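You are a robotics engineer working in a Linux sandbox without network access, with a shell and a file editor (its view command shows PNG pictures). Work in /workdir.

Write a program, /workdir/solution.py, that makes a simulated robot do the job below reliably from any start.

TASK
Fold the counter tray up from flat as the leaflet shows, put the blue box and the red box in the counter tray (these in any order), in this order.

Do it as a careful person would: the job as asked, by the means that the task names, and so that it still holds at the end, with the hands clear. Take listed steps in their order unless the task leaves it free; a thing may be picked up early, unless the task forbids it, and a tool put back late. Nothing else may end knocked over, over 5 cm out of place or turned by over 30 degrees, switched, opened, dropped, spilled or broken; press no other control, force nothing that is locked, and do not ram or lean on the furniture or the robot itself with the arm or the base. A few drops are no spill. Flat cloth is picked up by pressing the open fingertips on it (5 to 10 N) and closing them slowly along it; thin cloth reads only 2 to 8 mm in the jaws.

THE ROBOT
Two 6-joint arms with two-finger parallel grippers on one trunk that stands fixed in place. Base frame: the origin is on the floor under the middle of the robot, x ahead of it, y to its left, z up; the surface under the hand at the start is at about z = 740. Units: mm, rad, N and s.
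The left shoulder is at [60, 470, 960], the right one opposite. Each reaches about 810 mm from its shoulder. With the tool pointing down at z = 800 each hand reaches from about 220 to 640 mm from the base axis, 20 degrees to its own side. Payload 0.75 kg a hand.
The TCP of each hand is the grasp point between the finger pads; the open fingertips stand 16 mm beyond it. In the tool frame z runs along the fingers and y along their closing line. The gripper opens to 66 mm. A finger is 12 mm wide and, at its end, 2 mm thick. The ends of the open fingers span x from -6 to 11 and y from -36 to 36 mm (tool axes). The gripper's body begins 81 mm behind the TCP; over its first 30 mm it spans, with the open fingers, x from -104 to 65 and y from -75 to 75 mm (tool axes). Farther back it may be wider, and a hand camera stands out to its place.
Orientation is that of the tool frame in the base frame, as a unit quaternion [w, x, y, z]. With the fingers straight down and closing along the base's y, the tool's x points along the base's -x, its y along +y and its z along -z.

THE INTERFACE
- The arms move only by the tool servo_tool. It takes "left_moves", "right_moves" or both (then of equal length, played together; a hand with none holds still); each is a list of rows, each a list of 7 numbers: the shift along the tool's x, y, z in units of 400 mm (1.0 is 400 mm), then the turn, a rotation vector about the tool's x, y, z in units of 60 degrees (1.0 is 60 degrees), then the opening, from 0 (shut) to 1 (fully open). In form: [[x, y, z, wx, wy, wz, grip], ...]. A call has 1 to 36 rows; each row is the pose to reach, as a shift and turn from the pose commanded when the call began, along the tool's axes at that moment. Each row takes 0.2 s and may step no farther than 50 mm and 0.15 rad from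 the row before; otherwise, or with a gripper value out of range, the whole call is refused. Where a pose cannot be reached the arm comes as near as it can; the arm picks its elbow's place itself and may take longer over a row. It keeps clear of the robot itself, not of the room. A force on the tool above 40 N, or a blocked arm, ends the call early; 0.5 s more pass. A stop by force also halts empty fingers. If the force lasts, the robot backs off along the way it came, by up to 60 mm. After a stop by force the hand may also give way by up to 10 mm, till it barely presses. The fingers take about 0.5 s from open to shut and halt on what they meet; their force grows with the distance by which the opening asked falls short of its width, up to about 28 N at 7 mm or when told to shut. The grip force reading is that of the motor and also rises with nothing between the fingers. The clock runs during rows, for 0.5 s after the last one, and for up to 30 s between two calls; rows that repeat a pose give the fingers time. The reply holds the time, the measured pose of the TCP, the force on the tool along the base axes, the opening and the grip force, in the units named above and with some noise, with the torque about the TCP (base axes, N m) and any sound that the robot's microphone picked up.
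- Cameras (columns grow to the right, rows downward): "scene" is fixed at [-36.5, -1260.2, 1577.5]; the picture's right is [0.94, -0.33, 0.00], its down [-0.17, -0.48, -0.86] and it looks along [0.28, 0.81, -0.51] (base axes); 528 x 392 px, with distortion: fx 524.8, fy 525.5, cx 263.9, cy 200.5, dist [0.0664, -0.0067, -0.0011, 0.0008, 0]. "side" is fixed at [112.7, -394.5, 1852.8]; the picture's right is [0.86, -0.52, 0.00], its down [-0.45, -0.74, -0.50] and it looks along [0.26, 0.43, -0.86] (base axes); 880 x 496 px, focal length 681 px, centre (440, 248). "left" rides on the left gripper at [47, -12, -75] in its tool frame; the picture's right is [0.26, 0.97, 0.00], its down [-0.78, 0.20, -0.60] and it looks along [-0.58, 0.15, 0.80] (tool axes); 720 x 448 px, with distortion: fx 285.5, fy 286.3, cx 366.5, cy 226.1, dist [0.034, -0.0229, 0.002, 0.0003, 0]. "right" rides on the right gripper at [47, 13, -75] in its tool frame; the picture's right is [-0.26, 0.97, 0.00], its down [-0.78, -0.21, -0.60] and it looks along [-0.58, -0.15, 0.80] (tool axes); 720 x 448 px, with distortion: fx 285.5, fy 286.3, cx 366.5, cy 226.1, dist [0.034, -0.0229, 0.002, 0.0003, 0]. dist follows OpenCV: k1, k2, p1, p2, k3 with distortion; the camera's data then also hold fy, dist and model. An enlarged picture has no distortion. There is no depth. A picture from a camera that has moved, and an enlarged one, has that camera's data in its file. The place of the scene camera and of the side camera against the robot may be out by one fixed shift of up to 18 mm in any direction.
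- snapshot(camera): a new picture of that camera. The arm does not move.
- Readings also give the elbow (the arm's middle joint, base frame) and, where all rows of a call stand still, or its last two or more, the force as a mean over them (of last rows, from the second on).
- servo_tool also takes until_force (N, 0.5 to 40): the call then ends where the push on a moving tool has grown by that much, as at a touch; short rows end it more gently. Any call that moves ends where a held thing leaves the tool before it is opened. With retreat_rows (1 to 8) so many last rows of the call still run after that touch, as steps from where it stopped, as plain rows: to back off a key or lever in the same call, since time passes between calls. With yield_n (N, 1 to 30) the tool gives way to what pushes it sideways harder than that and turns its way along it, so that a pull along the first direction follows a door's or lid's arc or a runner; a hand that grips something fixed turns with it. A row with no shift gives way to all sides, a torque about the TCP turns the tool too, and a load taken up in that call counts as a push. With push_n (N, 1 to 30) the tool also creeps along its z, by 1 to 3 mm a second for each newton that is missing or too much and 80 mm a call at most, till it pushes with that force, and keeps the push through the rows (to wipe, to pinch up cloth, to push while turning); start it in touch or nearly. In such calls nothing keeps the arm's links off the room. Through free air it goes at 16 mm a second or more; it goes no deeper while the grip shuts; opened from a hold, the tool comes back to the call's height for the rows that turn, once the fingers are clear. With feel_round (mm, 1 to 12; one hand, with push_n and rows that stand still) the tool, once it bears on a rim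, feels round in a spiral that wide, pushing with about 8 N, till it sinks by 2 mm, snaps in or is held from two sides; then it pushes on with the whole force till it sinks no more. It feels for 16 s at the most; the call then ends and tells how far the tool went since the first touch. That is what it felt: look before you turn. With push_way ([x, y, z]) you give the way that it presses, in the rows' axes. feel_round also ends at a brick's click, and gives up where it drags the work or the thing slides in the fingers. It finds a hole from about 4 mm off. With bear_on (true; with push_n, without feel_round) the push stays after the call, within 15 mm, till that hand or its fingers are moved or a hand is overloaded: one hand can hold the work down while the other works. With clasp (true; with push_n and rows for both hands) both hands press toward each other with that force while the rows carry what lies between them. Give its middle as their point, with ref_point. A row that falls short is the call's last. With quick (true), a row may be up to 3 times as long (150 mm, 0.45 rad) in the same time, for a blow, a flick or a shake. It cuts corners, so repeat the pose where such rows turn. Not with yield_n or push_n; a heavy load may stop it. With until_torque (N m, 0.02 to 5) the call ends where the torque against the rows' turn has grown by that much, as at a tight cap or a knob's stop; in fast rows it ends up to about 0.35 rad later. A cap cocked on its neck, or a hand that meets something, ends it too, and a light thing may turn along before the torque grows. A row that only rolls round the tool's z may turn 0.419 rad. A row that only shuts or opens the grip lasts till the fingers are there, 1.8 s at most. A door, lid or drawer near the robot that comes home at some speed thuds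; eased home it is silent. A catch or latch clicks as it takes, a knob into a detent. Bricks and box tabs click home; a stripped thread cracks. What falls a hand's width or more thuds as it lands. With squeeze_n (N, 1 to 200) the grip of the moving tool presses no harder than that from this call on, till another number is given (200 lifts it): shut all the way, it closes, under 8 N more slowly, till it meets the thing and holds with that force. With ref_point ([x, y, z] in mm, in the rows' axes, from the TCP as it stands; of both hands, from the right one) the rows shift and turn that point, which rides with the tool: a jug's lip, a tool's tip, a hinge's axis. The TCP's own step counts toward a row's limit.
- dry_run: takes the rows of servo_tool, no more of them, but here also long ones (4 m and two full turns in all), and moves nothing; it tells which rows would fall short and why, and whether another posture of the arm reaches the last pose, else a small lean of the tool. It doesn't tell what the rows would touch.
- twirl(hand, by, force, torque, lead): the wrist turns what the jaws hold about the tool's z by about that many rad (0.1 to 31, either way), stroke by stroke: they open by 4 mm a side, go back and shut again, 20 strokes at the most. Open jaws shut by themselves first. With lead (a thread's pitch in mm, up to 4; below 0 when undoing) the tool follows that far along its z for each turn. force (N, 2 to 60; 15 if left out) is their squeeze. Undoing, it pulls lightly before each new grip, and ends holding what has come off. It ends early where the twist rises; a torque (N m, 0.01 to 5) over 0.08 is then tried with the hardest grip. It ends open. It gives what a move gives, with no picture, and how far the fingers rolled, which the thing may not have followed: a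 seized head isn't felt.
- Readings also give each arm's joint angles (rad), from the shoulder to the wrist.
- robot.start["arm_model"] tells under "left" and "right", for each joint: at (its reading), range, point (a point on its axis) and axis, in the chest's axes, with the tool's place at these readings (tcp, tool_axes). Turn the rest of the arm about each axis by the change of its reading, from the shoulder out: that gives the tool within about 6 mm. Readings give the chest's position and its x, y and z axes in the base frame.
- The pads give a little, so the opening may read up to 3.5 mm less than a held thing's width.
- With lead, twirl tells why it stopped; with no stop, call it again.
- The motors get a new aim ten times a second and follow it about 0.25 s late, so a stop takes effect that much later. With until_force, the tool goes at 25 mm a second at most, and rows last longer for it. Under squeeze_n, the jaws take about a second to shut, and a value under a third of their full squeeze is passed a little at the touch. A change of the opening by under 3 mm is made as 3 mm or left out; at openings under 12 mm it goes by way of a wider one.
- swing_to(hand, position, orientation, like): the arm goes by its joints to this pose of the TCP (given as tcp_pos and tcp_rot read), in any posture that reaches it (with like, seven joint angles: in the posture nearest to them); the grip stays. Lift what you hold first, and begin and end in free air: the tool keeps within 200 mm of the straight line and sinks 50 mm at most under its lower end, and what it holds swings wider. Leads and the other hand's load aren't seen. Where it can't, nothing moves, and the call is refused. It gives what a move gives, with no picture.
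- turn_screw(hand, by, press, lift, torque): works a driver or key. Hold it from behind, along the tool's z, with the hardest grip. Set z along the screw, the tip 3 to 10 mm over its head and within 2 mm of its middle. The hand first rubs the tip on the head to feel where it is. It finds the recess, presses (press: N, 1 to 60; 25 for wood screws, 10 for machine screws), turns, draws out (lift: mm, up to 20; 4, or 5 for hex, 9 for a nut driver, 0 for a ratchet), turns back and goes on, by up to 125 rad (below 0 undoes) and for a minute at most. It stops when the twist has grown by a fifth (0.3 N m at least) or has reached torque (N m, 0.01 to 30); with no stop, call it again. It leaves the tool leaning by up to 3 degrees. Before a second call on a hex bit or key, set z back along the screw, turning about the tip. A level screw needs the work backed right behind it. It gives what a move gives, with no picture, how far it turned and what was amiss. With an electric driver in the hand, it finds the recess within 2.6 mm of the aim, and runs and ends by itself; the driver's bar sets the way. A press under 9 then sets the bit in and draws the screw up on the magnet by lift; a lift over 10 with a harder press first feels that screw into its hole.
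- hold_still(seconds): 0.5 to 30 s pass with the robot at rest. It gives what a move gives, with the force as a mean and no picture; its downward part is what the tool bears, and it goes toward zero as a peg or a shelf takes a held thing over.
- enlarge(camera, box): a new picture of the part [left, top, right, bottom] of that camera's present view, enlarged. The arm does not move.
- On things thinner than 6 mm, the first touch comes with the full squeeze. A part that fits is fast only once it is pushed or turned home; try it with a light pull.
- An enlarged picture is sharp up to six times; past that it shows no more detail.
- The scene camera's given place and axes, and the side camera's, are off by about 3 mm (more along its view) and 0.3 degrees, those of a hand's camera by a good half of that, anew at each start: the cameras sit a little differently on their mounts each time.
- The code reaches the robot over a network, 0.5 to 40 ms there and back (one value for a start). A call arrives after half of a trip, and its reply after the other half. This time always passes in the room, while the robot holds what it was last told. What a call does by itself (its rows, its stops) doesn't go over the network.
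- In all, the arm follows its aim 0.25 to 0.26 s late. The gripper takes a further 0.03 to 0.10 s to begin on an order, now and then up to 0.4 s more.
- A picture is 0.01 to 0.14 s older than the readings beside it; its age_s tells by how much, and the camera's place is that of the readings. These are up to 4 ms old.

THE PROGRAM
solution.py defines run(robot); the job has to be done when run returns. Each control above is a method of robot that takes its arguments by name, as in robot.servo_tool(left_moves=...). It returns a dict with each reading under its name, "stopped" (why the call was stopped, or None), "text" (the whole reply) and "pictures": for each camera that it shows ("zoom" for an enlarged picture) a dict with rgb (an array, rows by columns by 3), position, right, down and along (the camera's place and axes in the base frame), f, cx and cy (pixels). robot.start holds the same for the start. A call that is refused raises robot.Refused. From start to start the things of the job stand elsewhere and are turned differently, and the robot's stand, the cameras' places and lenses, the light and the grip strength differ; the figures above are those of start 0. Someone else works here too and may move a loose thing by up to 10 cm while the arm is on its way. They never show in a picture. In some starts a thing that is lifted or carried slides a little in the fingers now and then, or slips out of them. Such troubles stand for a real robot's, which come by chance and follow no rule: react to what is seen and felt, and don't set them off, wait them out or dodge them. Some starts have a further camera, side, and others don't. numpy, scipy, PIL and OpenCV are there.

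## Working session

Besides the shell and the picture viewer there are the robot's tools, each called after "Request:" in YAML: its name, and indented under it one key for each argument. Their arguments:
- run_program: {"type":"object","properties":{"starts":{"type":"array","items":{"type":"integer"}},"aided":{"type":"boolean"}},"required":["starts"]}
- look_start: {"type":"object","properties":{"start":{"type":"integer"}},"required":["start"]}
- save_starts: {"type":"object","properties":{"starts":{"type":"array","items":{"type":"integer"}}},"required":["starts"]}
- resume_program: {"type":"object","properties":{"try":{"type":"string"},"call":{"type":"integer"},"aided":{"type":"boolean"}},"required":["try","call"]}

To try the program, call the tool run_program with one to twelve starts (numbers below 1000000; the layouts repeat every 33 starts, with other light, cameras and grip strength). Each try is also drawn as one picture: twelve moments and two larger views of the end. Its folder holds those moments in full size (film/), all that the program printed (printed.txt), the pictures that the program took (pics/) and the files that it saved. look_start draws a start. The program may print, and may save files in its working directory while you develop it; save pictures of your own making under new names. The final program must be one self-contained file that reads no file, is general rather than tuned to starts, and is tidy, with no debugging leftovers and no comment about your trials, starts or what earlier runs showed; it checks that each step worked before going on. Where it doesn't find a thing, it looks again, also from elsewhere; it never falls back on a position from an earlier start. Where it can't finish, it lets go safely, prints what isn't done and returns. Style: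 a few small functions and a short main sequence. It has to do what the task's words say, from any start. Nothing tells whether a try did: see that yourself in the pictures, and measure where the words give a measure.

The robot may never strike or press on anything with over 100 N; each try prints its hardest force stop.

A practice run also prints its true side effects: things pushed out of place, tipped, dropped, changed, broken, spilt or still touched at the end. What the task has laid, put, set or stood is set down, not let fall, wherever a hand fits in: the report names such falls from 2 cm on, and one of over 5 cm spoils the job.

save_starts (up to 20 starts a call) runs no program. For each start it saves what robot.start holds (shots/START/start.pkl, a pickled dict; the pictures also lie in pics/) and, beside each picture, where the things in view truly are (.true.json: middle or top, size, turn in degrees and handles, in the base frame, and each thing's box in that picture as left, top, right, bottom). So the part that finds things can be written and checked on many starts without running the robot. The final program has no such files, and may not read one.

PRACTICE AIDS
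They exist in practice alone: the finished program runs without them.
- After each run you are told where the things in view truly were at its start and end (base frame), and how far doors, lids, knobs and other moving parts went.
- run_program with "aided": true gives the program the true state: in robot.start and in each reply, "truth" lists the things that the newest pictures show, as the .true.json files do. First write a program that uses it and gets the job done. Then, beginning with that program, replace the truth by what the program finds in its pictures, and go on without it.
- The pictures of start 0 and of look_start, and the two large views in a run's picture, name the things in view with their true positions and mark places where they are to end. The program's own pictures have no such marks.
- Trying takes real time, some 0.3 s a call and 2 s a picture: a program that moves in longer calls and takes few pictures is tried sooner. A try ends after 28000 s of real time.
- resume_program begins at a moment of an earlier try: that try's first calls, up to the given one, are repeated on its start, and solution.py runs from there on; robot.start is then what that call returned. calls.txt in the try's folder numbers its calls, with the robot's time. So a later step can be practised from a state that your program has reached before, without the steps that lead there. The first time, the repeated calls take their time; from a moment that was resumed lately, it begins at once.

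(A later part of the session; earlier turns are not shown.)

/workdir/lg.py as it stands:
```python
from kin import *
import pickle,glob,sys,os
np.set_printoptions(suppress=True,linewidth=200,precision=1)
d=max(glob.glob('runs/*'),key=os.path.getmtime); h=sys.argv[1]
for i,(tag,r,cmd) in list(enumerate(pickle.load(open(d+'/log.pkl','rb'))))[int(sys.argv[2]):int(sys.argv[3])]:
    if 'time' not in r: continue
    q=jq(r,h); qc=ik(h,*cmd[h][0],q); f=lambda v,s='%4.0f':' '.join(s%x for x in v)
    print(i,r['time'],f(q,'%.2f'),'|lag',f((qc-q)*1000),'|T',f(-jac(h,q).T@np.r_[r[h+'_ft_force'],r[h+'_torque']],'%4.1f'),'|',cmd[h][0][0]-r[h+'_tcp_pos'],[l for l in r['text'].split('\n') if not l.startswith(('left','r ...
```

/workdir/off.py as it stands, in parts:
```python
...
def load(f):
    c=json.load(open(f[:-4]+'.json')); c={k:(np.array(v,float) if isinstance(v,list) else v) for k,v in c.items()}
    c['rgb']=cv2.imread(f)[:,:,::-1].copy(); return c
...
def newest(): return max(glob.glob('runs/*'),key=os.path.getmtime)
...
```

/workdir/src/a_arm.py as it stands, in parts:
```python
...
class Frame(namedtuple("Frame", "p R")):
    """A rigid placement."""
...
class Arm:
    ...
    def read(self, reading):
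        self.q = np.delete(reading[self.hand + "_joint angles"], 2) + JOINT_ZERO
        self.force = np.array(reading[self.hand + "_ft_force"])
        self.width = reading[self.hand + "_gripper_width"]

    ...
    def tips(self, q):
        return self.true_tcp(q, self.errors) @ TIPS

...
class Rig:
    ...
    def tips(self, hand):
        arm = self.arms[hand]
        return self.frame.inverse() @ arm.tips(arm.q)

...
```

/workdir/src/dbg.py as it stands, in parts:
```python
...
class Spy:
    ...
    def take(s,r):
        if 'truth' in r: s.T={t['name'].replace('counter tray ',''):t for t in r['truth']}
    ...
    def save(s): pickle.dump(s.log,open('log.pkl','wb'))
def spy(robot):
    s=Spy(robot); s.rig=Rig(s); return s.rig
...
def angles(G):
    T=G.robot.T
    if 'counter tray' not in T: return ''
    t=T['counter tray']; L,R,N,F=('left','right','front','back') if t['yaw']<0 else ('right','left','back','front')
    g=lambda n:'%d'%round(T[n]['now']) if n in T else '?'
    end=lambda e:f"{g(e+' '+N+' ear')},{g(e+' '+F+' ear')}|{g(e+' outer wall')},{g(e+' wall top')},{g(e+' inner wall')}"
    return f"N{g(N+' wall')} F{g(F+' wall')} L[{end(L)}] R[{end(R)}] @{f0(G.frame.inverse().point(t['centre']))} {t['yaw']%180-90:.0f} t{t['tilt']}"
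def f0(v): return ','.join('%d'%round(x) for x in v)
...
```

```bash
cd /workdir
ls runs/022_start31/film; python3 lg.py right 50 54; python3 lg.py left 51 54; python3 -c "
from PIL import Image
im=Image.open('runs/022_start31/film.png'); im.crop((0,400,1280,1000)).save('v/a.png')"
```

```text
00_0s.png
01_12s.png
02_17s.png
03_29s.png
04_46s.png
05_55s.png
06_70s.png
07_76s.png
08_88s.png
09_117s.png
10_125s.png
11_140s.pngTraceback (most recent call last):
  File "/workdir/lg.py", line 5, in <module>
    for i,(tag,r,cmd) in list(enumerate(pickle.load(open(d+'/log.pkl','rb'))))[int(sys.argv[2]):int(sys.argv[3])]:
          ^^^^^^^^^^^
ValueError: too many values to unpack (expected 3)
Traceback (most recent call last):
  File "/workdir/lg.py", line 5, in <module>
    for i,(tag,r,cmd) in list(enumerate(pickle.load(open(d+'/log.pkl','rb'))))[int(sys.argv[2]):int(sys.argv[3])]:
          ^^^^^^^^^^^
ValueError: too many values to unpack (expected 3)
```

View /workdir/v/a.png

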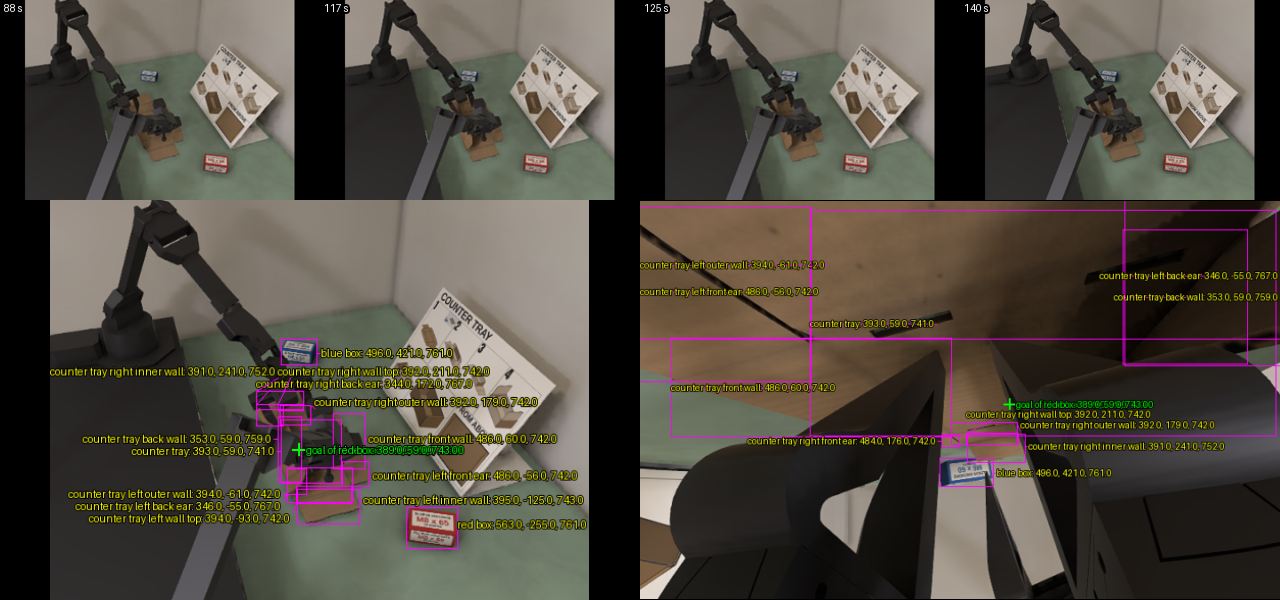

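```bash
cd /workdir; cat > lg.py <<'E'
"""lg.py i0 i1 [run]: both hands + truth for calls i0..i1 of the newest run"""
from off import *
exec(open('src/dbg.py').read())
d=sys.argv[3] if len(sys.argv)>3 else newest(); log=pickle.load(open(d+'/log.pkl','rb'))
class R: start=[l[1] for l in log if 'time' in l[1]][0]; Refused=None
G=spy(R)
for i,(n,r,st,fr) in enumerate(log,1):
    if 'time' not in r or not int(sys.argv[1])<=i<=int(sys.argv[2]): continue
    G.robot.take(r); G.frame=Frame(*fr); o=''
    for h,a in G.arms.items():
        a.read(r); a.errors=st[h][4]; o+=f" {h[0]} {f0(G.tips(h).p)} w{a.width:.0f} F{f0(a.force)}"
    print(i,r['time'],o,angles(G))
E
python3 lg.py 34 54
```

```text
34 79.5  l -96,50,85 w66 F5,-7,-3 r 21,-62,96 w20 F-8,-6,1 N16 F0 L[0,0|0,0,19] R[0,1|0,0,0] @0,0,1 2 t0
35 80.8  l -96,51,15 w66 F0,-2,3 r 22,-60,15 w20 F-6,-6,4 N16 F0 L[0,0|0,0,19] R[0,1|0,0,0] @0,0,1 2 t0
36 81.7  l -96,51,14 w66 F0,-1,4 r 22,-61,8 w20 F-4,-5,25 N16 F0 L[0,0|0,0,19] R[0,1|0,0,0] @0,0,1 2 t0
37 85.8  l -1,52,46 w66 F-7,6,5 r 23,-60,8 w20 F-7,-6,23 N129 F0 L[0,0|0,0,19] R[0,1|0,0,0] @3,1,1 1 t0
38 88.4  l -75,49,33 w66 F1,-2,3 r 23,-60,8 w20 F-6,-6,24 N64 F0 L[0,0|0,0,19] R[0,1|0,0,0] @3,1,1 1 t0
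39 91.0  l -4,50,45 w66 F-8,4,5 r 23,-60,8 w20 F-4,-6,24 N127 F0 L[0,0|0,0,19] R[0,1|0,0,0] @3,1,1 1 t0
40 93.7  l -75,50,33 w66 F2,-1,3 r 23,-60,8 w20 F-5,-5,25 N67 F0 L[0,0|0,0,19] R[0,1|0,0,0] @3,1,1 1 t0
41 96.2  l -4,49,45 w66 F-8,4,5 r 23,-60,7 w20 F-4,-4,24 N127 F0 L[0,0|0,0,19] R[0,1|0,0,0] @3,2,1 1 t0
42 116.7  l -1,50,44 w66 F-4,1,4 r 23,-60,8 w20 F-3,-3,24 N130 F0 L[0,0|0,0,19] R[0,1|0,0,0] @3,2,1 1 t0
43 119.2  l -75,50,33 w66 F1,-2,3 r 23,-60,8 w20 F-2,-3,25 N77 F0 L[0,0|0,0,19] R[0,1|0,0,0] @3,2,1 1 t0
44 120.5  l -113,51,32 w66 F4,-8,-4 r 23,-60,8 w20 F-2,-4,26 N59 F0 L[0,0|0,0,19] R[0,1|0,0,0] @3,2,1 1 t0
45 122.1  l -75,50,32 w66 F-5,7,2 r 23,-60,8 w20 F-2,-3,25 N62 F0 L[0,0|0,0,19] R[0,1|0,0,0] @3,2,1 1 t0
46 124.7  l -4,49,46 w66 F-8,3,4 r 23,-60,8 w20 F-2,-2,23 N127 F0 L[0,0|0,0,19] R[0,1|0,0,0] @3,2,1 1 t0
47 127.2  l -74,50,33 w66 F2,-2,3 r 23,-60,8 w20 F-1,-3,25 N77 F0 L[0,0|0,0,19] R[0,1|0,0,0] @3,2,1 1 t0
48 129.1  l -125,50,33 w66 F6,-7,-4 r 23,-60,8 w20 F-2,-3,24 N47 F0 L[0,0|0,0,19] R[0,1|0,0,0] @3,2,1 1 t0
49 130.8  l -75,51,32 w66 F-5,6,1 r 23,-60,8 w20 F-2,-3,24 N62 F0 L[0,0|0,0,19] R[0,1|0,0,0] @3,2,1 1 t0
50 133.3  l -4,51,44 w66 F-8,4,4 r 23,-60,8 w20 F-1,-2,23 N127 F0 L[0,0|0,0,19] R[0,1|0,0,0] @3,2,1 1 t0
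51 135.8  l -74,51,33 w66 F2,-2,3 r 23,-60,8 w20 F-1,-2,24 N77 F0 L[0,0|0,0,19] R[0,1|0,0,0] @3,2,1 1 t0
52 138.3  l -4,50,46 w66 F-8,4,4 r 23,-60,8 w20 F0,-2,24 N126 F0 L[0,0|0,0,19] R[0,1|0,0,0] @3,2,1 1 t0
53 139.9  l 8,48,36 w66 F-1,2,6 r 24,-61,8 w20 F0,-2,17 N144 F0 L[-22,0|0,0,19] R[-22,1|1,0,0] @6,1,1 1 t0
```

```bash
cd /workdir && ls && cat mk.sh && wc -l src/*
```

```text
an1.py
an10.py
an11.py
an12.py
an2.py
an3.py
an4.py
an5.py
an6.py
an7.py
an8.py
an9.py
cal.pkl
e1.py
e10.py
e11.py
e2.py
e3.py
e4.py
e5.py
e6.py
e7.py
e8.py
e9.py
fake.py
kin.py
last.sh
lg.py
lib0.py
lib1.py
log.pkl
mk.sh
mont.py
off.py
pics
pnp.py
runs
shots
solution.py
src
start0
summ.py
v
vis0.py
#!/bin/bash
# mk.sh experiment.py START : build solution.py for an experiment and dry-check it
cat src/a_arm.py src/b_see.py src/c_*.py src/dbg.py $1 > solution.py 2>/dev/null; python3 fake.py ${2:-31}
  294 src/a_arm.py
  120 src/b_see.py
   84 src/c_fold.py
   45 src/dbg.py
  543 total
```

```bash
cd /workdir && cat src/a_arm.py
```

```text
"""Folds a roll-end counter tray up from its flat blank and puts two boxes in it.

Units are mm, N and degrees; joints are in rad. The tray frame has its origin on the table under
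the middle of the tray's floor, X across the tray (away from the robot), Y along it (to the left).
"""
from collections import namedtuple

import cv2
import numpy as np
from scipy.ndimage import map_coordinates
from scipy.optimize import least_squares
from scipy.spatial.transform import Rotation

X, Y, Z = np.eye(3)
SIDE = {"left": 1, "right": -1}
OTHER = {"left": "right", "right": "left"}
TABLE = 740.0
OPEN = 66.0


class Failed(Exception):
    """A step could not be finished."""


# ---------------------------------------------------------------- geometry

def vec(*parts):
    return np.array(parts, float)


def unit(v):
    return v / np.linalg.norm(v, axis=-1, keepdims=True)


def from_rotvec(v):
    return cv2.Rodrigues(np.asarray(v, float))[0]


def to_rotvec(R):
    return Rotation.from_matrix(R).as_rotvec()


def turn(axis, degrees):
    return from_rotvec(axis * np.radians(degrees))


class Frame(namedtuple("Frame", "p R")):
    """A rigid placement."""

    def __matmul__(self, other):
        return Frame(self.point(other.p), self.R @ other.R)

    def point(self, points):
        return self.p + np.asarray(points, float) @ self.R.T

    def inverse(self):
        return Frame(-self.p @ self.R, self.R.T)

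    def nudged(self, shift, rotvec):
        return self @ Frame(shift, from_rotvec(rotvec))

    def toward(self, other, part):
        way = self.inverse() @ other
        return self.nudged(way.p * part, to_rotvec(way.R) * part)

    def steps_to(self, other, mm, rad):
        way = self.inverse() @ other
        return int(np.ceil(max(1, np.linalg.norm(way.p) / mm, np.linalg.norm(to_rotvec(way.R)) / rad)))


def on_table(x, y, yaw):
    return Frame(vec(x, y, TABLE), turn(Z, yaw))


# ---------------------------------------------------------------- arms

class Pose(namedtuple("Pose", "p R width push", defaults=(OPEN, np.zeros(3)))):
    """The middle between the fingertips, the tool's axes, the opening and the force to push with."""

    def plus(self, shift):
        return self._replace(p=self.p + shift)

    def pushing(self, force):
        return self._replace(push=force)

    def opened(self, width):
        return self._replace(width=width)

    def swung(self, R, about):
        return self._replace(p=about + R @ (self.p - about), R=R @ self.R)


def facing(heading, dip, roll=0):
    """The axes of a tool that points to this heading, so far below the level."""
    return turn(Z, heading) @ turn(Y, 90 + dip) @ turn(Z, roll)


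def fingertip(at, R, side, width=OPEN):
    """The pose that puts at a point the lowest corner of the fingertip on that side of the hand."""
    return Pose(at - R[:, 1] * np.sign(R[:, 1] @ side) * width / 2 + R[:, 0] * np.clip(50 * R[2, 0], -5, 5), R, width)


TIPS = Frame(vec(1, 0, 16), np.eye(3))
UPPER_ARM, FOREARM, HAND = 305.85, 300.0, 199.7
JOINT_ZERO = vec(0, 0.19595, -0.19595, 0, -0.0008, 0)
STIFFNESS = vec(160, 220, 380, 50, 110, 22) * 1000
LAG = np.array([[0, 0, 3, 0], [11, -24, 6, 14], [2, -5, 6, 4], [0, -3, 3, 2], [0, -3, 5, 0], [0, 0, 3, 0]]) / 1000
LAG_DOUBT = np.array([[1, 0, 1, 0], [4, 4, 4, 4], [3, 3, 3, 3], [3, 5, 2, 3], [3, 5, 2, 3], [2, 0, 1, 0]]) / 1000


class Arm:
    """One arm's kinematics, its calibration, and the lag of its soft joints behind their command."""

    def __init__(self, hand, reading):
        self.hand = hand
        self.shoulder = vec(60, 470 * SIDE[hand], 960)
        self.signs = np.where([1, 0, 0, 1, 0, 1], -SIDE[hand], 1)
        self.errors = np.zeros((3, 6))
        self.lag, self.doubt = LAG.copy(), np.diag(np.r_[LAG_DOUBT.ravel(), np.zeros(6)] ** 2)
        self.read(reading)
        self.opening = min(OPEN, self.width)
        self.restart()

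    def restart(self):
        """Takes the arm's present pose as a rough guess of its command."""
        self.command = self.tcp(self.q)
        self.goal, self.way, self.trim, self.push = self.q, np.zeros(6), np.zeros(6), np.zeros(3)
        self.doubt[24:, 24:] += np.diag(np.repeat([10, 0.03], 3) ** 2)

    def read(self, reading):
        self.q = np.delete(reading[self.hand + "_joint angles"], 2) + JOINT_ZERO
        self.force = np.array(reading[self.hand + "_ft_force"])
        self.width = reading[self.hand + "_gripper_width"]

    def chain(self, q):
        """The joints' places and axes, and the TCP."""
        p, R, places, axes = self.shoulder, np.eye(3), [], []
        for angle, axis, link in zip(q, self.signs[:, None] * [Z, Y, Y, Z, Y, Z], (0, UPPER_ARM, FOREARM, 0, 0, HAND)):
            places.append(p)
            axes.append(R @ axis)
            R = R @ from_rotvec(axis * angle)
            p = p + R[:, 2] * link
        return np.array(places), np.array(axes), Frame(p, R)

    def tcp(self, q):
        return self.chain(q)[2]

    def displaced(self, shift, tilt):
        """A shift, and a turn about the shoulder."""
        R = from_rotvec(tilt)
        return Frame(self.shoulder + shift - R @ self.shoulder, R)

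    def true_tcp(self, q, errors):
        """The TCP, given the errors of the joints' zeros, the arm's base and the camera's mount."""
        return self.displaced(*errors[1].reshape(2, 3)) @ self.tcp(q + errors[0])

    def tips(self, q):
        return self.true_tcp(q, self.errors) @ TIPS

    def joints(self, tips, near):
        """The joint readings that put the fingertips at a place, or None if it is out of reach."""
        p, R = self.displaced(*self.errors[1].reshape(2, 3)).inverse() @ tips @ TIPS.inverse()
        wrist = p - R[:, 2] * HAND - self.shoulder
        bend = (wrist @ wrist - UPPER_ARM ** 2 - FOREARM ** 2) / (2 * UPPER_ARM * FOREARM)
        if abs(bend) > 0.98:
            return None
        waist, elbow = np.arctan2(wrist[1], wrist[0]), np.arccos(bend)
        lift = np.arctan2(np.hypot(*wrist[:2]), wrist[2]) - np.arctan2(np.sin(elbow), UPPER_ARM / FOREARM + bend)
        M = (from_rotvec(Z * waist) @ from_rotvec(Y * (lift + elbow))).T @ R
        both = [self.signs * vec(waist, lift, elbow, np.arctan2(s * M[1, 2], s * M[0, 2]), s * np.arccos(min(M[2, 2], 1)),
                                 np.arctan2(s * M[2, 1], -s * M[2, 0])) - self.errors[0] for s in (1, -1)]
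        return min(both, key=lambda q: np.abs(q - near).sum())

    def torques(self, q, force):
        places, axes, tcp = self.chain(q)
        return np.cross(axes, tcp.point(TIPS.p) - places) @ force

    def lag_terms(self, q):
        """Per joint, what its lag depends on: the weight that it bears and the way that it last moved."""
        places, axes, tcp = self.chain(q)
        load = np.cross(axes, tcp.point([0, 0, -110]) - places) @ -Z / 500
        return np.column_stack([np.ones(6), load, self.way, self.way * np.abs(load)])

    def command_for(self, q):
        """The TCP command that brings the joints to q and leaves them pushing with self.push."""
        self.way = np.clip(self.way + (q - self.goal) / 0.002, -1, 1)
        self.goal = q
        lag = (self.lag * self.lag_terms(q)).sum(1)
        return self.tcp(q + lag + self.trim + self.torques(q, self.push) / STIFFNESS)

    def learn(self):
        """A Kalman update of the lag and of the command, from where a move through free air has ended."""
        places, axes, tcp = self.chain(self.q)
        moves = np.r_[np.cross(axes, tcp.p - places).T, axes.T * 150]
        by_lag = (moves[:, :, None] * self.lag_terms(self.q)).reshape(6, 24)
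        by_command = np.diag(np.repeat([1.0, 150], 3))
        by_command[:3, 3:] = np.cross(np.eye(3), tcp.p - self.shoulder).T
        H = np.c_[by_lag, -by_command]
        miss = np.r_[self.command.p - tcp.p, 150 * to_rotvec(self.command.R @ tcp.R.T)] - by_lag @ self.lag.ravel()
        stuck = moves * (np.abs(self.way) < 1) * LAG[:, 2:].sum(1)
        weight = np.linalg.inv(H @ self.doubt @ H.T + stuck @ stuck.T + 0.6 * np.eye(6))
        if miss @ weight @ miss > 60:
            return
        gain = self.doubt @ H.T @ weight
        self.doubt -= gain @ H @ self.doubt
        lag, shift, tilt = np.split(gain @ miss, [24, 27])
        self.lag += lag.reshape(6, 4)
        self.command = self.displaced(shift, tilt) @ self.command


class Rig:
    """Both arms, moved by poses in the tray frame."""

    def __init__(self, robot):
        self.robot = robot
        self.arms = {hand: Arm(hand, robot.start) for hand in SIDE}
        self.frame = on_table(0, 0, 0)

    def tips(self, hand):
        arm = self.arms[hand]
        return self.frame.inverse() @ arm.tips(arm.q)

    def plan(self, hand, poses, step):
        arm, rows = self.arms[hand], []
        for pose in poses:
            start, opening, push = arm.tips(arm.goal), arm.opening, arm.push
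            end = self.frame @ pose
            for part in np.linspace(0, 1, start.steps_to(end, step, min(0.12, step / 200)) + 1)[1:]:
                q = arm.joints(start.toward(end, part), arm.goal)
                if q is None:
                    raise Failed(f"the {hand} hand can't reach {end.p.round()}")
                arm.opening = opening + (pose.width - opening) * part
                arm.push = push + (self.frame.R @ pose.push - push) * part
                rows.append((arm.command_for(q), arm.opening))
        return rows

    def move(self, paths, step=25, wait=0, **options):
        """Takes each hand through its poses, by about step mm a row."""
        rows = {hand: self.plan(hand, poses, step) for hand, poses in paths.items()}
        count = max(map(len, rows.values())) + wait
        self.send({hand: r + r[-1:] * (count - len(r)) for hand, r in rows.items()}, **options)

    def travel(self, paths, step=35):
        """A move that ends in free air."""
        for hand in paths:
            self.arms[hand].trim = np.zeros(6)
        self.move(paths, step, wait=1)
        for hand in paths:
            self.arms[hand].learn()

    def send(self, rows, **options):
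        last = {hand: self.arms[hand].command for hand in rows}
        fine = []
        for row in (dict(zip(rows, together)) for together in zip(*rows.values())):
            count = max(last[hand].steps_to(row[hand][0], 48, 0.145) for hand in row)
            fine += [{hand: (last[hand].toward(end, (i + 1) / count), width) for hand, (end, width) in row.items()}
                     for i in range(count)]
            last = {hand: row[hand][0] for hand in row}
        for first in range(0, len(fine), 36):
            self.servo(fine[first:first + 36], options)

    def servo(self, rows, options):
        moves = {}
        for hand in rows[0]:
            arm = self.arms[hand]
            ways = [(arm.command.inverse() @ row[hand][0], row[hand][1]) for row in rows]
            moves[hand + "_moves"] = [np.r_[way.p / 400, np.degrees(to_rotvec(way.R)) / 60, np.clip(width / OPEN, 0, 1)].tolist()
                                      for way, width in ways]
            arm.command = rows[-1][hand][0]
        reply = self.robot.servo_tool(**moves, **options)
        for arm in self.arms.values():
            arm.read(reply)
        if reply["stopped"]:
            for hand in rows[0]:
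                self.arms[hand].restart()
            raise Failed("stopped: " + reply["stopped"])

    def settle(self, hand, within=1.0, tries=3):
        """Takes out what is left of the lag."""
        arm = self.arms[hand]
        for _ in range(tries):
            if np.linalg.norm(arm.tips(arm.q).p - arm.tips(arm.goal).p) < within:
                return
            miss = arm.goal - arm.q
            miss[np.abs(miss) < 0.0012] = 0
            arm.trim = np.clip(arm.trim + miss * (miss * arm.way > 0.9 * np.abs(miss)), -0.015, 0.015)
            arm.way = np.where(miss, np.sign(miss), arm.way)
            self.send({hand: [(arm.command_for(arm.goal), arm.opening)]})

    def look(self, camera):
        picture = self.robot.snapshot(camera=camera)["pictures"][camera]
        return View(picture, self.arms.get(camera))
```

```bash
cd /workdir && cat src/b_see.py src/c_fold.py src/dbg.py e11.py e8.py
```

```text
# ---------------------------------------------------------------- seeing

def tints(rgb):
    """How much redder and bluer than the green table each pixel is, whatever the light."""
    red, green, blue = np.log(np.moveaxis(rgb, -1, 0) + 8)
    red, blue = red - green, blue - green
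    table = (red + blue < -0.15) & (red < 0.03) & (green > 4)
    if table.sum() < 200:
        return red + 0.12, blue + 0.14
    return red - np.median(red[table]), blue - np.median(blue[table])


class View:
    """A picture, and where it was taken from."""

    def __init__(self, picture, arm=None):
        self.picture, self.arm = picture, arm
        axes = np.column_stack([picture["right"], picture["down"], picture["along"]])
        self.pose = Frame(np.array(picture["position"], float), Rotation.from_matrix(axes).as_matrix())
        if arm:
            self.q = arm.q
            self.mount = arm.tcp(arm.q).inverse() @ self.pose
            self.pose = self.pose_with(arm.errors)
        self.rgb = cv2.GaussianBlur(np.asarray(picture["rgb"], np.float32), (0, 0), 0.7)
        self.redness, self.blueness = tints(self.rgb)
        self.table = np.hypot(self.redness, self.blueness) < 0.08
        self.card = np.hypot(self.redness - 0.32, self.blueness + 0.14) < 0.1

    def pose_with(self, errors):
        return (self.arm.true_tcp(self.q, errors) @ self.mount).nudged(*errors[2].reshape(2, 3))

    def pixels(self, points, pose=None):
        c = self.picture
        d = (pose or self.pose).inverse().point(points)
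        x, y = np.moveaxis(d[..., :2] / np.maximum(d[..., 2:], 1e-3), -1, 0)
        k1, k2, p1, p2, k3 = c.get("dist", np.zeros(5))
        r = np.minimum(x * x + y * y, 3.0)
        scale = 1 + r * (k1 + r * (k2 + r * k3))
        x, y = x * scale + 2 * p1 * x * y + p2 * (r + 2 * x * x), y * scale + p1 * (r + 2 * y * y) + 2 * p2 * x * y
        return np.stack([c["cx"] + c["f"] * x, c["cy"] + c.get("fy", c["f"]) * y], -1) - 0.5


def sample(image, pixels):
    return map_coordinates(image, [pixels[..., 1], pixels[..., 0]], order=int(image.dtype != bool))


# A quarter of the blank's outer edge, clockwise.
OUTLINE = [((0, 210.3), (21, 210.3)), ((23, 213.5), (44, 213.5)), ((46, 210.3), (57.7, 210.3)), ((57.7, 210.3), (61.3, 150)),
           ((70, 146.5), (103.5, 146.5)), ((103.5, 146.5), (117, 122)), ((117, 122), (119.5, 87.5)), ((121.3, 87.5), (121.3, 0))]


def outline_points():
    """Points along the blank's edge, and the outward direction at each."""
    points, normals = [], []
    for a, b in np.pad(np.array(OUTLINE), ((0, 0), (0, 0), (0, 1))):
        count = int(np.linalg.norm(b - a) / 5)
        for mirror in ((1, 1, 1), (1, -1, 1), (-1, 1, 1), (-1, -1, 1)):
            points += [(a + (b - a) * (i + 0.5) / count) * mirror for i in range(count)]
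            normals += [np.cross(Z, unit(b - a)) * mirror] * count
    return np.array(points), np.array(normals)


def card_edges(view, pixels, outward, span):
    """Where, along each outward direction, card gives way to table; and whether it does."""
    along = np.arange(-span - 4, span + 4.1, 0.5)
    lines = pixels[:, None] + outward[:, None] * along[:, None]
    red = sample(view.redness, lines)
    drop = (red[:, 6:-10] - red[:, 10:-6]) * sample(view.card, lines[:, :-16]) * sample(view.table, lines[:, 16:])
    best = np.clip(drop.argmax(1), 1, drop.shape[1] - 2)
    before, at, after = (drop[np.arange(len(best)), best + i] for i in (-1, 0, 1))
    shift = along[8:-8][best] + 0.25 * np.clip((after - before) / (2 * at - before - after + 1e-9), -2, 2)
    return pixels + outward * shift[:, None], at > 0.05


def fit_outline(view, blank):
    """The camera's pose in the flat blank's frame and its covariance, or None."""
    points, normals = outline_points()
    guess = blank.inverse() @ view.pose
    points[:, 2] = np.where(((guess.p - points) * normals).sum(1) > 0, 1, 3)
    x = np.zeros(6)
    for span in (40, 30, 20, 10, 6, 4, 4):
        def seen(where, x):
            return view.pixels(where, guess.nudged(x[:3], x[3:] / 200))
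        pixels = seen(points, x)
        outward = unit(seen(points + np.cross(Z, normals), x) - pixels) @ [[0, 1], [-1, 0]]
        edges, found = card_edges(view, pixels, outward, span)
        if found.sum() < 40:
            return None
        fit = least_squares(lambda x: np.r_[((seen(points, x) - edges) * outward).sum(1)[found], x * span / 200],
                            x, loss="cauchy", f_scale=span / 6)
        x = fit.x
    if np.median(np.abs(fit.fun)) > 0.5:
        return None
    return guess.nudged(x[:3], x[3:] / 200), np.linalg.inv(fit.jac.T @ fit.jac)


def calibrate(arms, sightings, places):
    """Fits the arms' errors and the blank's places (x, y, yaw) to sightings: (view, place's index, pose, covariance)."""
    spread = np.array([[0.012, 0.005, 0.006, 0.04, 0.04, 0.04], [5, 5, 2, 0.006, 0.006, 0], [1.5, 1.5, 3, 0.004, 0.004, 0.004]])
    weights = [np.linalg.cholesky(np.linalg.inv(0.4 * cov + 0.15 * np.eye(6))).T for *_, cov in sightings]

    def unpack(x):
        return dict(zip(arms, x[:36].reshape(2, 3, 6) * spread)), np.array(places) + x[36:].reshape(-1, 3) * 30

    def misfit(x):
        errors, places = unpack(x)
        out = [x]
        for (view, index, pose, _), weight in zip(sightings, weights):
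            miss = (on_table(*places[index]) @ pose).inverse() @ view.pose_with(errors[view.arm.hand])
            out.append(weight @ np.r_[miss.p, to_rotvec(miss.R) * 200])
        return np.concatenate(out)

    fit = least_squares(misfit, np.zeros(36 + 3 * len(places)), loss="soft_l1", f_scale=2, max_nfev=15)
    errors, places = unpack(fit.x)
    for hand, arm in arms.items():
        arm.errors = errors[hand]
    print('cal rms', fit.fun[len(fit.x):].std().round(2), places)  # DBG
    return list(places)


# ---------------------------------------------------------------- folding

PLACE = vec(370, 60, 0)


def slide(rig, goal, hands):
    """Slides the blank to a place with the fingertips of one hand or both."""
    way = rig.frame.inverse() @ goal
    half = turn(Z, -np.degrees(to_rotvec(way.R)[2]) / 2)
    touch = {hand: fingertip(vec(0, 100 * SIDE[hand] * (len(hands) - 1), 3), facing(-65 * SIDE[hand], 68), X, 0).swung(half, 0 * Z)
             for hand in hands}
    parts = [Frame(0 * Z, np.eye(3)).toward(way, part) for part in np.linspace(0, 1, way.steps_to(Frame(0 * Z, np.eye(3)), 6, 0.04) + 1)]
    paths = {hand: [Pose(*(part @ pose), 0, -9 * Z) for part in parts] for hand, pose in touch.items()}
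    rig.travel({hand: [pose.plus(90 * Z), pose.plus(10 * Z)] for hand, pose in touch.items()})
    rig.move({hand: [touch[hand]] + path for hand, path in paths.items()}, wait=1)
    for hand in hands: show(rig, hand, 'slid')  # DBG
    rig.move({hand: [path[-1].pushing(0 * Z).plus(z * Z) for z in (0, 15, 90)] + [Pose(way.point(vec(-20, 230 * SIDE[hand], 150)), facing(-60 * SIDE[hand], 80))] for hand, path in paths.items()})


def crease(rig, hand, edge, out, R):
    """Bends a flat flap up a little: one fingertip pins its crease, the other lifts its free edge."""
    axis = np.cross(out, Z)
    astride = fingertip(edge + 5 * out, turn(axis, -2.8) @ R, out)
    rig.travel({hand: [astride.plus(70 * Z)]})
    rig.travel({hand: [astride.plus(8 * Z)]})
    pressing = astride.pushing(-13 * Z)
    rig.move({hand: [astride, pressing, pressing, pressing.opened(52)]}, wait=2)
    pinch = Pose(np.r_[rig.tips(hand).p[:2], astride.p[2]], astride.R, 0, -20 * Z)
    hinge = np.r_[pinch.p[:2], 1.5] + (rig.arms[hand].width / 2 - 57) * out
    rig.move({hand: [pinch]}, wait=1, squeeze_n=6)
    rig.move({hand: [pinch.swung(turn(axis, d), hinge) for d in np.r_[1, 2:47:2]]})
    show(rig, hand, 'crease')  # DBG
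    rig.move({hand: [pinch.swung(turn(axis, d), hinge) for d in range(44, 19, -4)]})
    free = pinch.swung(turn(axis, 20), hinge).opened(rig.arms[hand].width + 4)
    rig.move({hand: [free] + [free.pushing(0 * Z).plus(z * Z) for z in (0, 10, 60)]}, squeeze_n=200)


def raise_long_wall(rig, hand, out, test=False):
    """Folds a creased long wall right over onto the floor, so that it springs back to upright."""
    side, axis, holder = SIDE[hand], np.cross(out, Z), OTHER[hand]
    R = turn(axis, -15) @ facing(-90 * side, 70 - 8 * out[0])

    def at(angle, effort=1):
        along = turn(axis, angle) @ out
        tip = 64 * out + vec(0, 55 * side, 1.5) + 57 * along - 12 * turn(axis, max(angle, 70)) @ out
        return fingertip(tip, R, out).pushing(effort * (0.035 * angle * np.cross(axis, along) - along * np.clip((70 - angle) / 8, 0, 3)))

    hold = fingertip(vec(0, -65 * side, 3) - 10 * out, facing(90 * side, 55), out, 20)
    beside = at(15, 0).plus(12 * out)
    rig.travel({hand: [beside.plus(70 * Z)], holder: [hold.plus(90 * Z)]})
    rig.travel({hand: [beside], holder: [hold.plus(8 * Z)]})
    rig.move({holder: [hold, hold.pushing(-18 * Z)]})
    rig.move({hand: [at(15, 0)] + [at(angle) for angle in np.linspace(15, 130, 17)]})
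    show(rig, hand, 130)  # DBG
    if test:
        def to(*ds):
            rig.move({hand:[at(d,d>100) if d>0 else at(35,0).plus(-d*out) for d in ds]},step=10); print(ds[-1],angles(rig)[:4],end='; ')
        to(100,70,35); to(70,100,130); to(100,70,35); to(70,100,130); rig.robot.hold_still(seconds=20); to(100,70,35)
        for b in(40,52):
            to(-b); to(35); to(70,100,130); to(100,70,35)
        to(70,100,130)
    rig.move({hand: [at(angle) for angle in np.linspace(135, 175, 5)] + [at(176, 2)]})
    show(rig, hand, 'flat')  # DBG
    rig.move({hand: [at(angle, (angle - 85) / 90) for angle in (160, 140, 120, 100)] + [at(70, 0), at(70, 0).plus(50 * Z)]}, step=10)
    rig.move({holder: [hold, hold.plus(90 * Z)]})
    print(angles(rig))  # DBG


def fold_ear(rig, hand, out):
    """Swings an ear in and pinches it flat against its long wall, so that it springs back to square."""
    end = Y * SIDE[hand]
    R = facing(-90 * SIDE[hand], 72)

    def at(inner, outer, along):
        return fingertip((64 + outer) * out + (87.5 + along) * end + 28 * Z, R, out, outer - inner)

    path = [at(24, 24, 38), at(6, 6, 38), at(-10, 6, 36), at(-24, 6, 26), at(-34, 5, 10), at(-34, 3, -8), at(-25, 3, -24), at(-12, 3, -32), at(0, 0, -32)]
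    rig.travel({hand: [path[0].plus(60 * Z), path[0]]})
    for p in path[1:]:
        rig.move({hand: [p]}, step=8); show(rig, hand)  # DBG
    rig.move({hand: [at(-12, 3, -32), at(-25, 3, -24), at(-34, 3, -8), at(-34, 5, 10), at(-34, 10, 22), at(-34, 10, 22).plus(60 * Z)]}, step=8)
    print(angles(rig))  # DBG


import pickle,time
np.set_printoptions(suppress=True,linewidth=200,precision=1)
class Spy:
    """wraps robot: logs replies"""
    def __init__(s,robot): s.r=robot; s.start=robot.start; s.Refused=robot.Refused; s.last=dict(robot.start); s.log=[]; s.rig=None; s.T={}; s.take(robot.start)
    def take(s,r):
        if 'truth' in r: s.T={t['name'].replace('counter tray ',''):t for t in r['truth']}
    def __getattr__(s,n):
        def f(**k):
            r=getattr(s.r,n)(**k); s.last.update(r); s.take(r)
            if n=='servo_tool':
                for l in r['text'].split('\n'):
                    if l and not l.startswith(('left','right','chest','time')): print('   >>',l[:200])
            s.log.append((n,{k:v for k,v in r.items() if k!='pictures'},{h:(tuple(a.command),a.goal,a.way,a.push,a.errors) for h,a in s.rig.arms.items()},tuple(s.rig.frame)))
            return r
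        return f
    def save(s): pickle.dump(s.log,open('log.pkl','wb'))
def spy(robot):
    s=Spy(robot); s.rig=Rig(s); return s.rig
def true_place(G):
    t=G.robot.T['counter tray']; return vec(*t['centre'][:2],t['yaw']%180-90)
def locate(G): G.frame=on_table(*true_place(G))
def angles(G):
    T=G.robot.T
    if 'counter tray' not in T: return ''
    t=T['counter tray']; L,R,N,F=('left','right','front','back') if t['yaw']<0 else ('right','left','back','front')
    g=lambda n:'%d'%round(T[n]['now']) if n in T else '?'
    end=lambda e:f"{g(e+' '+N+' ear')},{g(e+' '+F+' ear')}|{g(e+' outer wall')},{g(e+' wall top')},{g(e+' inner wall')}"
    return f"N{g(N+' wall')} F{g(F+' wall')} L[{end(L)}] R[{end(R)}] @{f0(G.frame.inverse().point(t['centre']))} {t['yaw']%180-90:.0f} t{t['tilt']}"
def f0(v): return ','.join('%d'%round(x) for x in v)
def f1(v): return ','.join('%.1f'%x for x in v)
def show(G,h,tag=''):
    a=G.arms[h]; p,R=G.tips(h); low=5*R[:,0]*np.clip(R[2,0]*10,-1,1)
    print(tag,h[0],f0(p-low-R[:,1]*a.width/2),'/',f0(p-low+R[:,1]*a.width/2),'w%.1f'%a.width,'err',f0(p-(G.frame.inverse()@a.tips(a.goal)).p),'F',f0(a.force@G.frame.R),angles(G))
def pic(G,cam='scene',at=(0,0,30),r=200):
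    c=G.robot.start['pictures'][cam]; d=G.frame.point(at)-c['position']; z=d@c['along']
    u,v=c['cx']+c['f']*(d@c['right'])/z,c['cy']+c['f']*(d@c['down'])/z; k=c['f']*r/z; H,W=c['rgb'].shape[:2]
    G.robot.enlarge(camera=cam,box=[int(max(0,u-k)),int(max(0,v-k*H/W)),int(min(W,u+k)),int(min(H,v+k*H/W))])
def setcal(G,c):
    for h,a in G.arms.items(): a.errors=np.array(c[h])
def run(robot):
    G=spy(robot)
    try: exp(G)
    finally: G.robot.save()
CAL31={'left': [[-0.0079, 0.0005, -0.0001, 0.0173, -0.0442, 0.0721], [-8.9122, 0.3048, -0.184, -0.0071, 0.0037, -0.0], [-2.0449, -0.2154, -0.3782, -0.0026, 0.0018, 0.0014]], 'right': [[-0.0162, -0.0006, -0.0004, 0.04, -0.0132, 0.0125], [-4.355, -0.4958, -0.8002, 0.0078, 0.0036, 0.0], [-0.2267, 0.3077, 3.1589, 0.0016, -0.0022, -0.0013]]}
def exp(G):
    setcal(G,CAL31); locate(G)
    G.travel({h:[Pose(vec(-20,s*230,200),facing(-s*45,90))] for h,s in SIDE.items()})
    slide(G,on_table(*PLACE),SIDE); locate(G); print(G.frame.p)
    for o in(X,-X):
        crease(G,'left',121.3*o+65*Y,o,facing(-90,84)); locate(G)
    crease(G,'left',210.3*Y,Y,facing(0,90)); locate(G)
    G.travel({'left':[Pose(vec(-20,200,130),facing(-70,80))]})
    for o in(X,-X):
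        raise_long_wall(G,'left',o,o[0]<0); locate(G)
    pic(G)
def facing(az,el,roll=0):
    return turn(Z,az)@turn(Y,90+el)@turn(Z,roll)
def exp(G):
    locate(G); place=true_place(G); S=[]
    for x,y,z,az,el,roll in((-60,230,170,-70,95,0),(60,200,120,-115,75,0),(-20,120,150,-90,55,-110),(-90,150,130,-40,80,0),(0,200,100,-90,60,-40)):
        G.move({h:[Pose(vec(x,y*s,z),facing(az*s,el,roll*s))] for h,s in SIDE.items()},step=40,wait=1)
        for h in SIDE:
            v=G.look(h); t=time.process_time(); f=fit_outline(v,G.frame)
            if f: S.append((v,0,*f))
            print(h,f and np.sqrt(np.diag(f[1])),'%.2f'%(time.process_time()-t))
    t=time.process_time()
    if S: place=calibrate(G.arms,S,[place])[0]
    print(time.process_time()-t,{h:[round(float(x),1) for x in np.r_[a.offsets*1000,a.mount_error*[1,1,1,1000,1000,1000]]] for h,a in G.arms.items()})
    rng=np.random.default_rng(0)
    for i in range(50):
        tg={}
        for h,s in SIDE.items():
            a=G.arms[h]
            while True:
                P=Pose(vec(rng.uniform(-90,90),s*rng.uniform(90,300),rng.uniform(130,200)),facing(s*rng.uniform(-120,-40),rng.uniform(50,110),s*rng.uniform(-90,30)))
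                if i%2: P=Pose(*(G.frame.inverse()@a.tips(a.goal+rng.choice([-1,1],6)*rng.uniform(.01,.03,6))))
                q=a.joints(G.frame@P,a.goal)
                if q is not None and q[2]>.55 and q[4]>.5: break
            tg[h]=[P]
        G.move(tg,step=40 if i%2==0 else 10)
```

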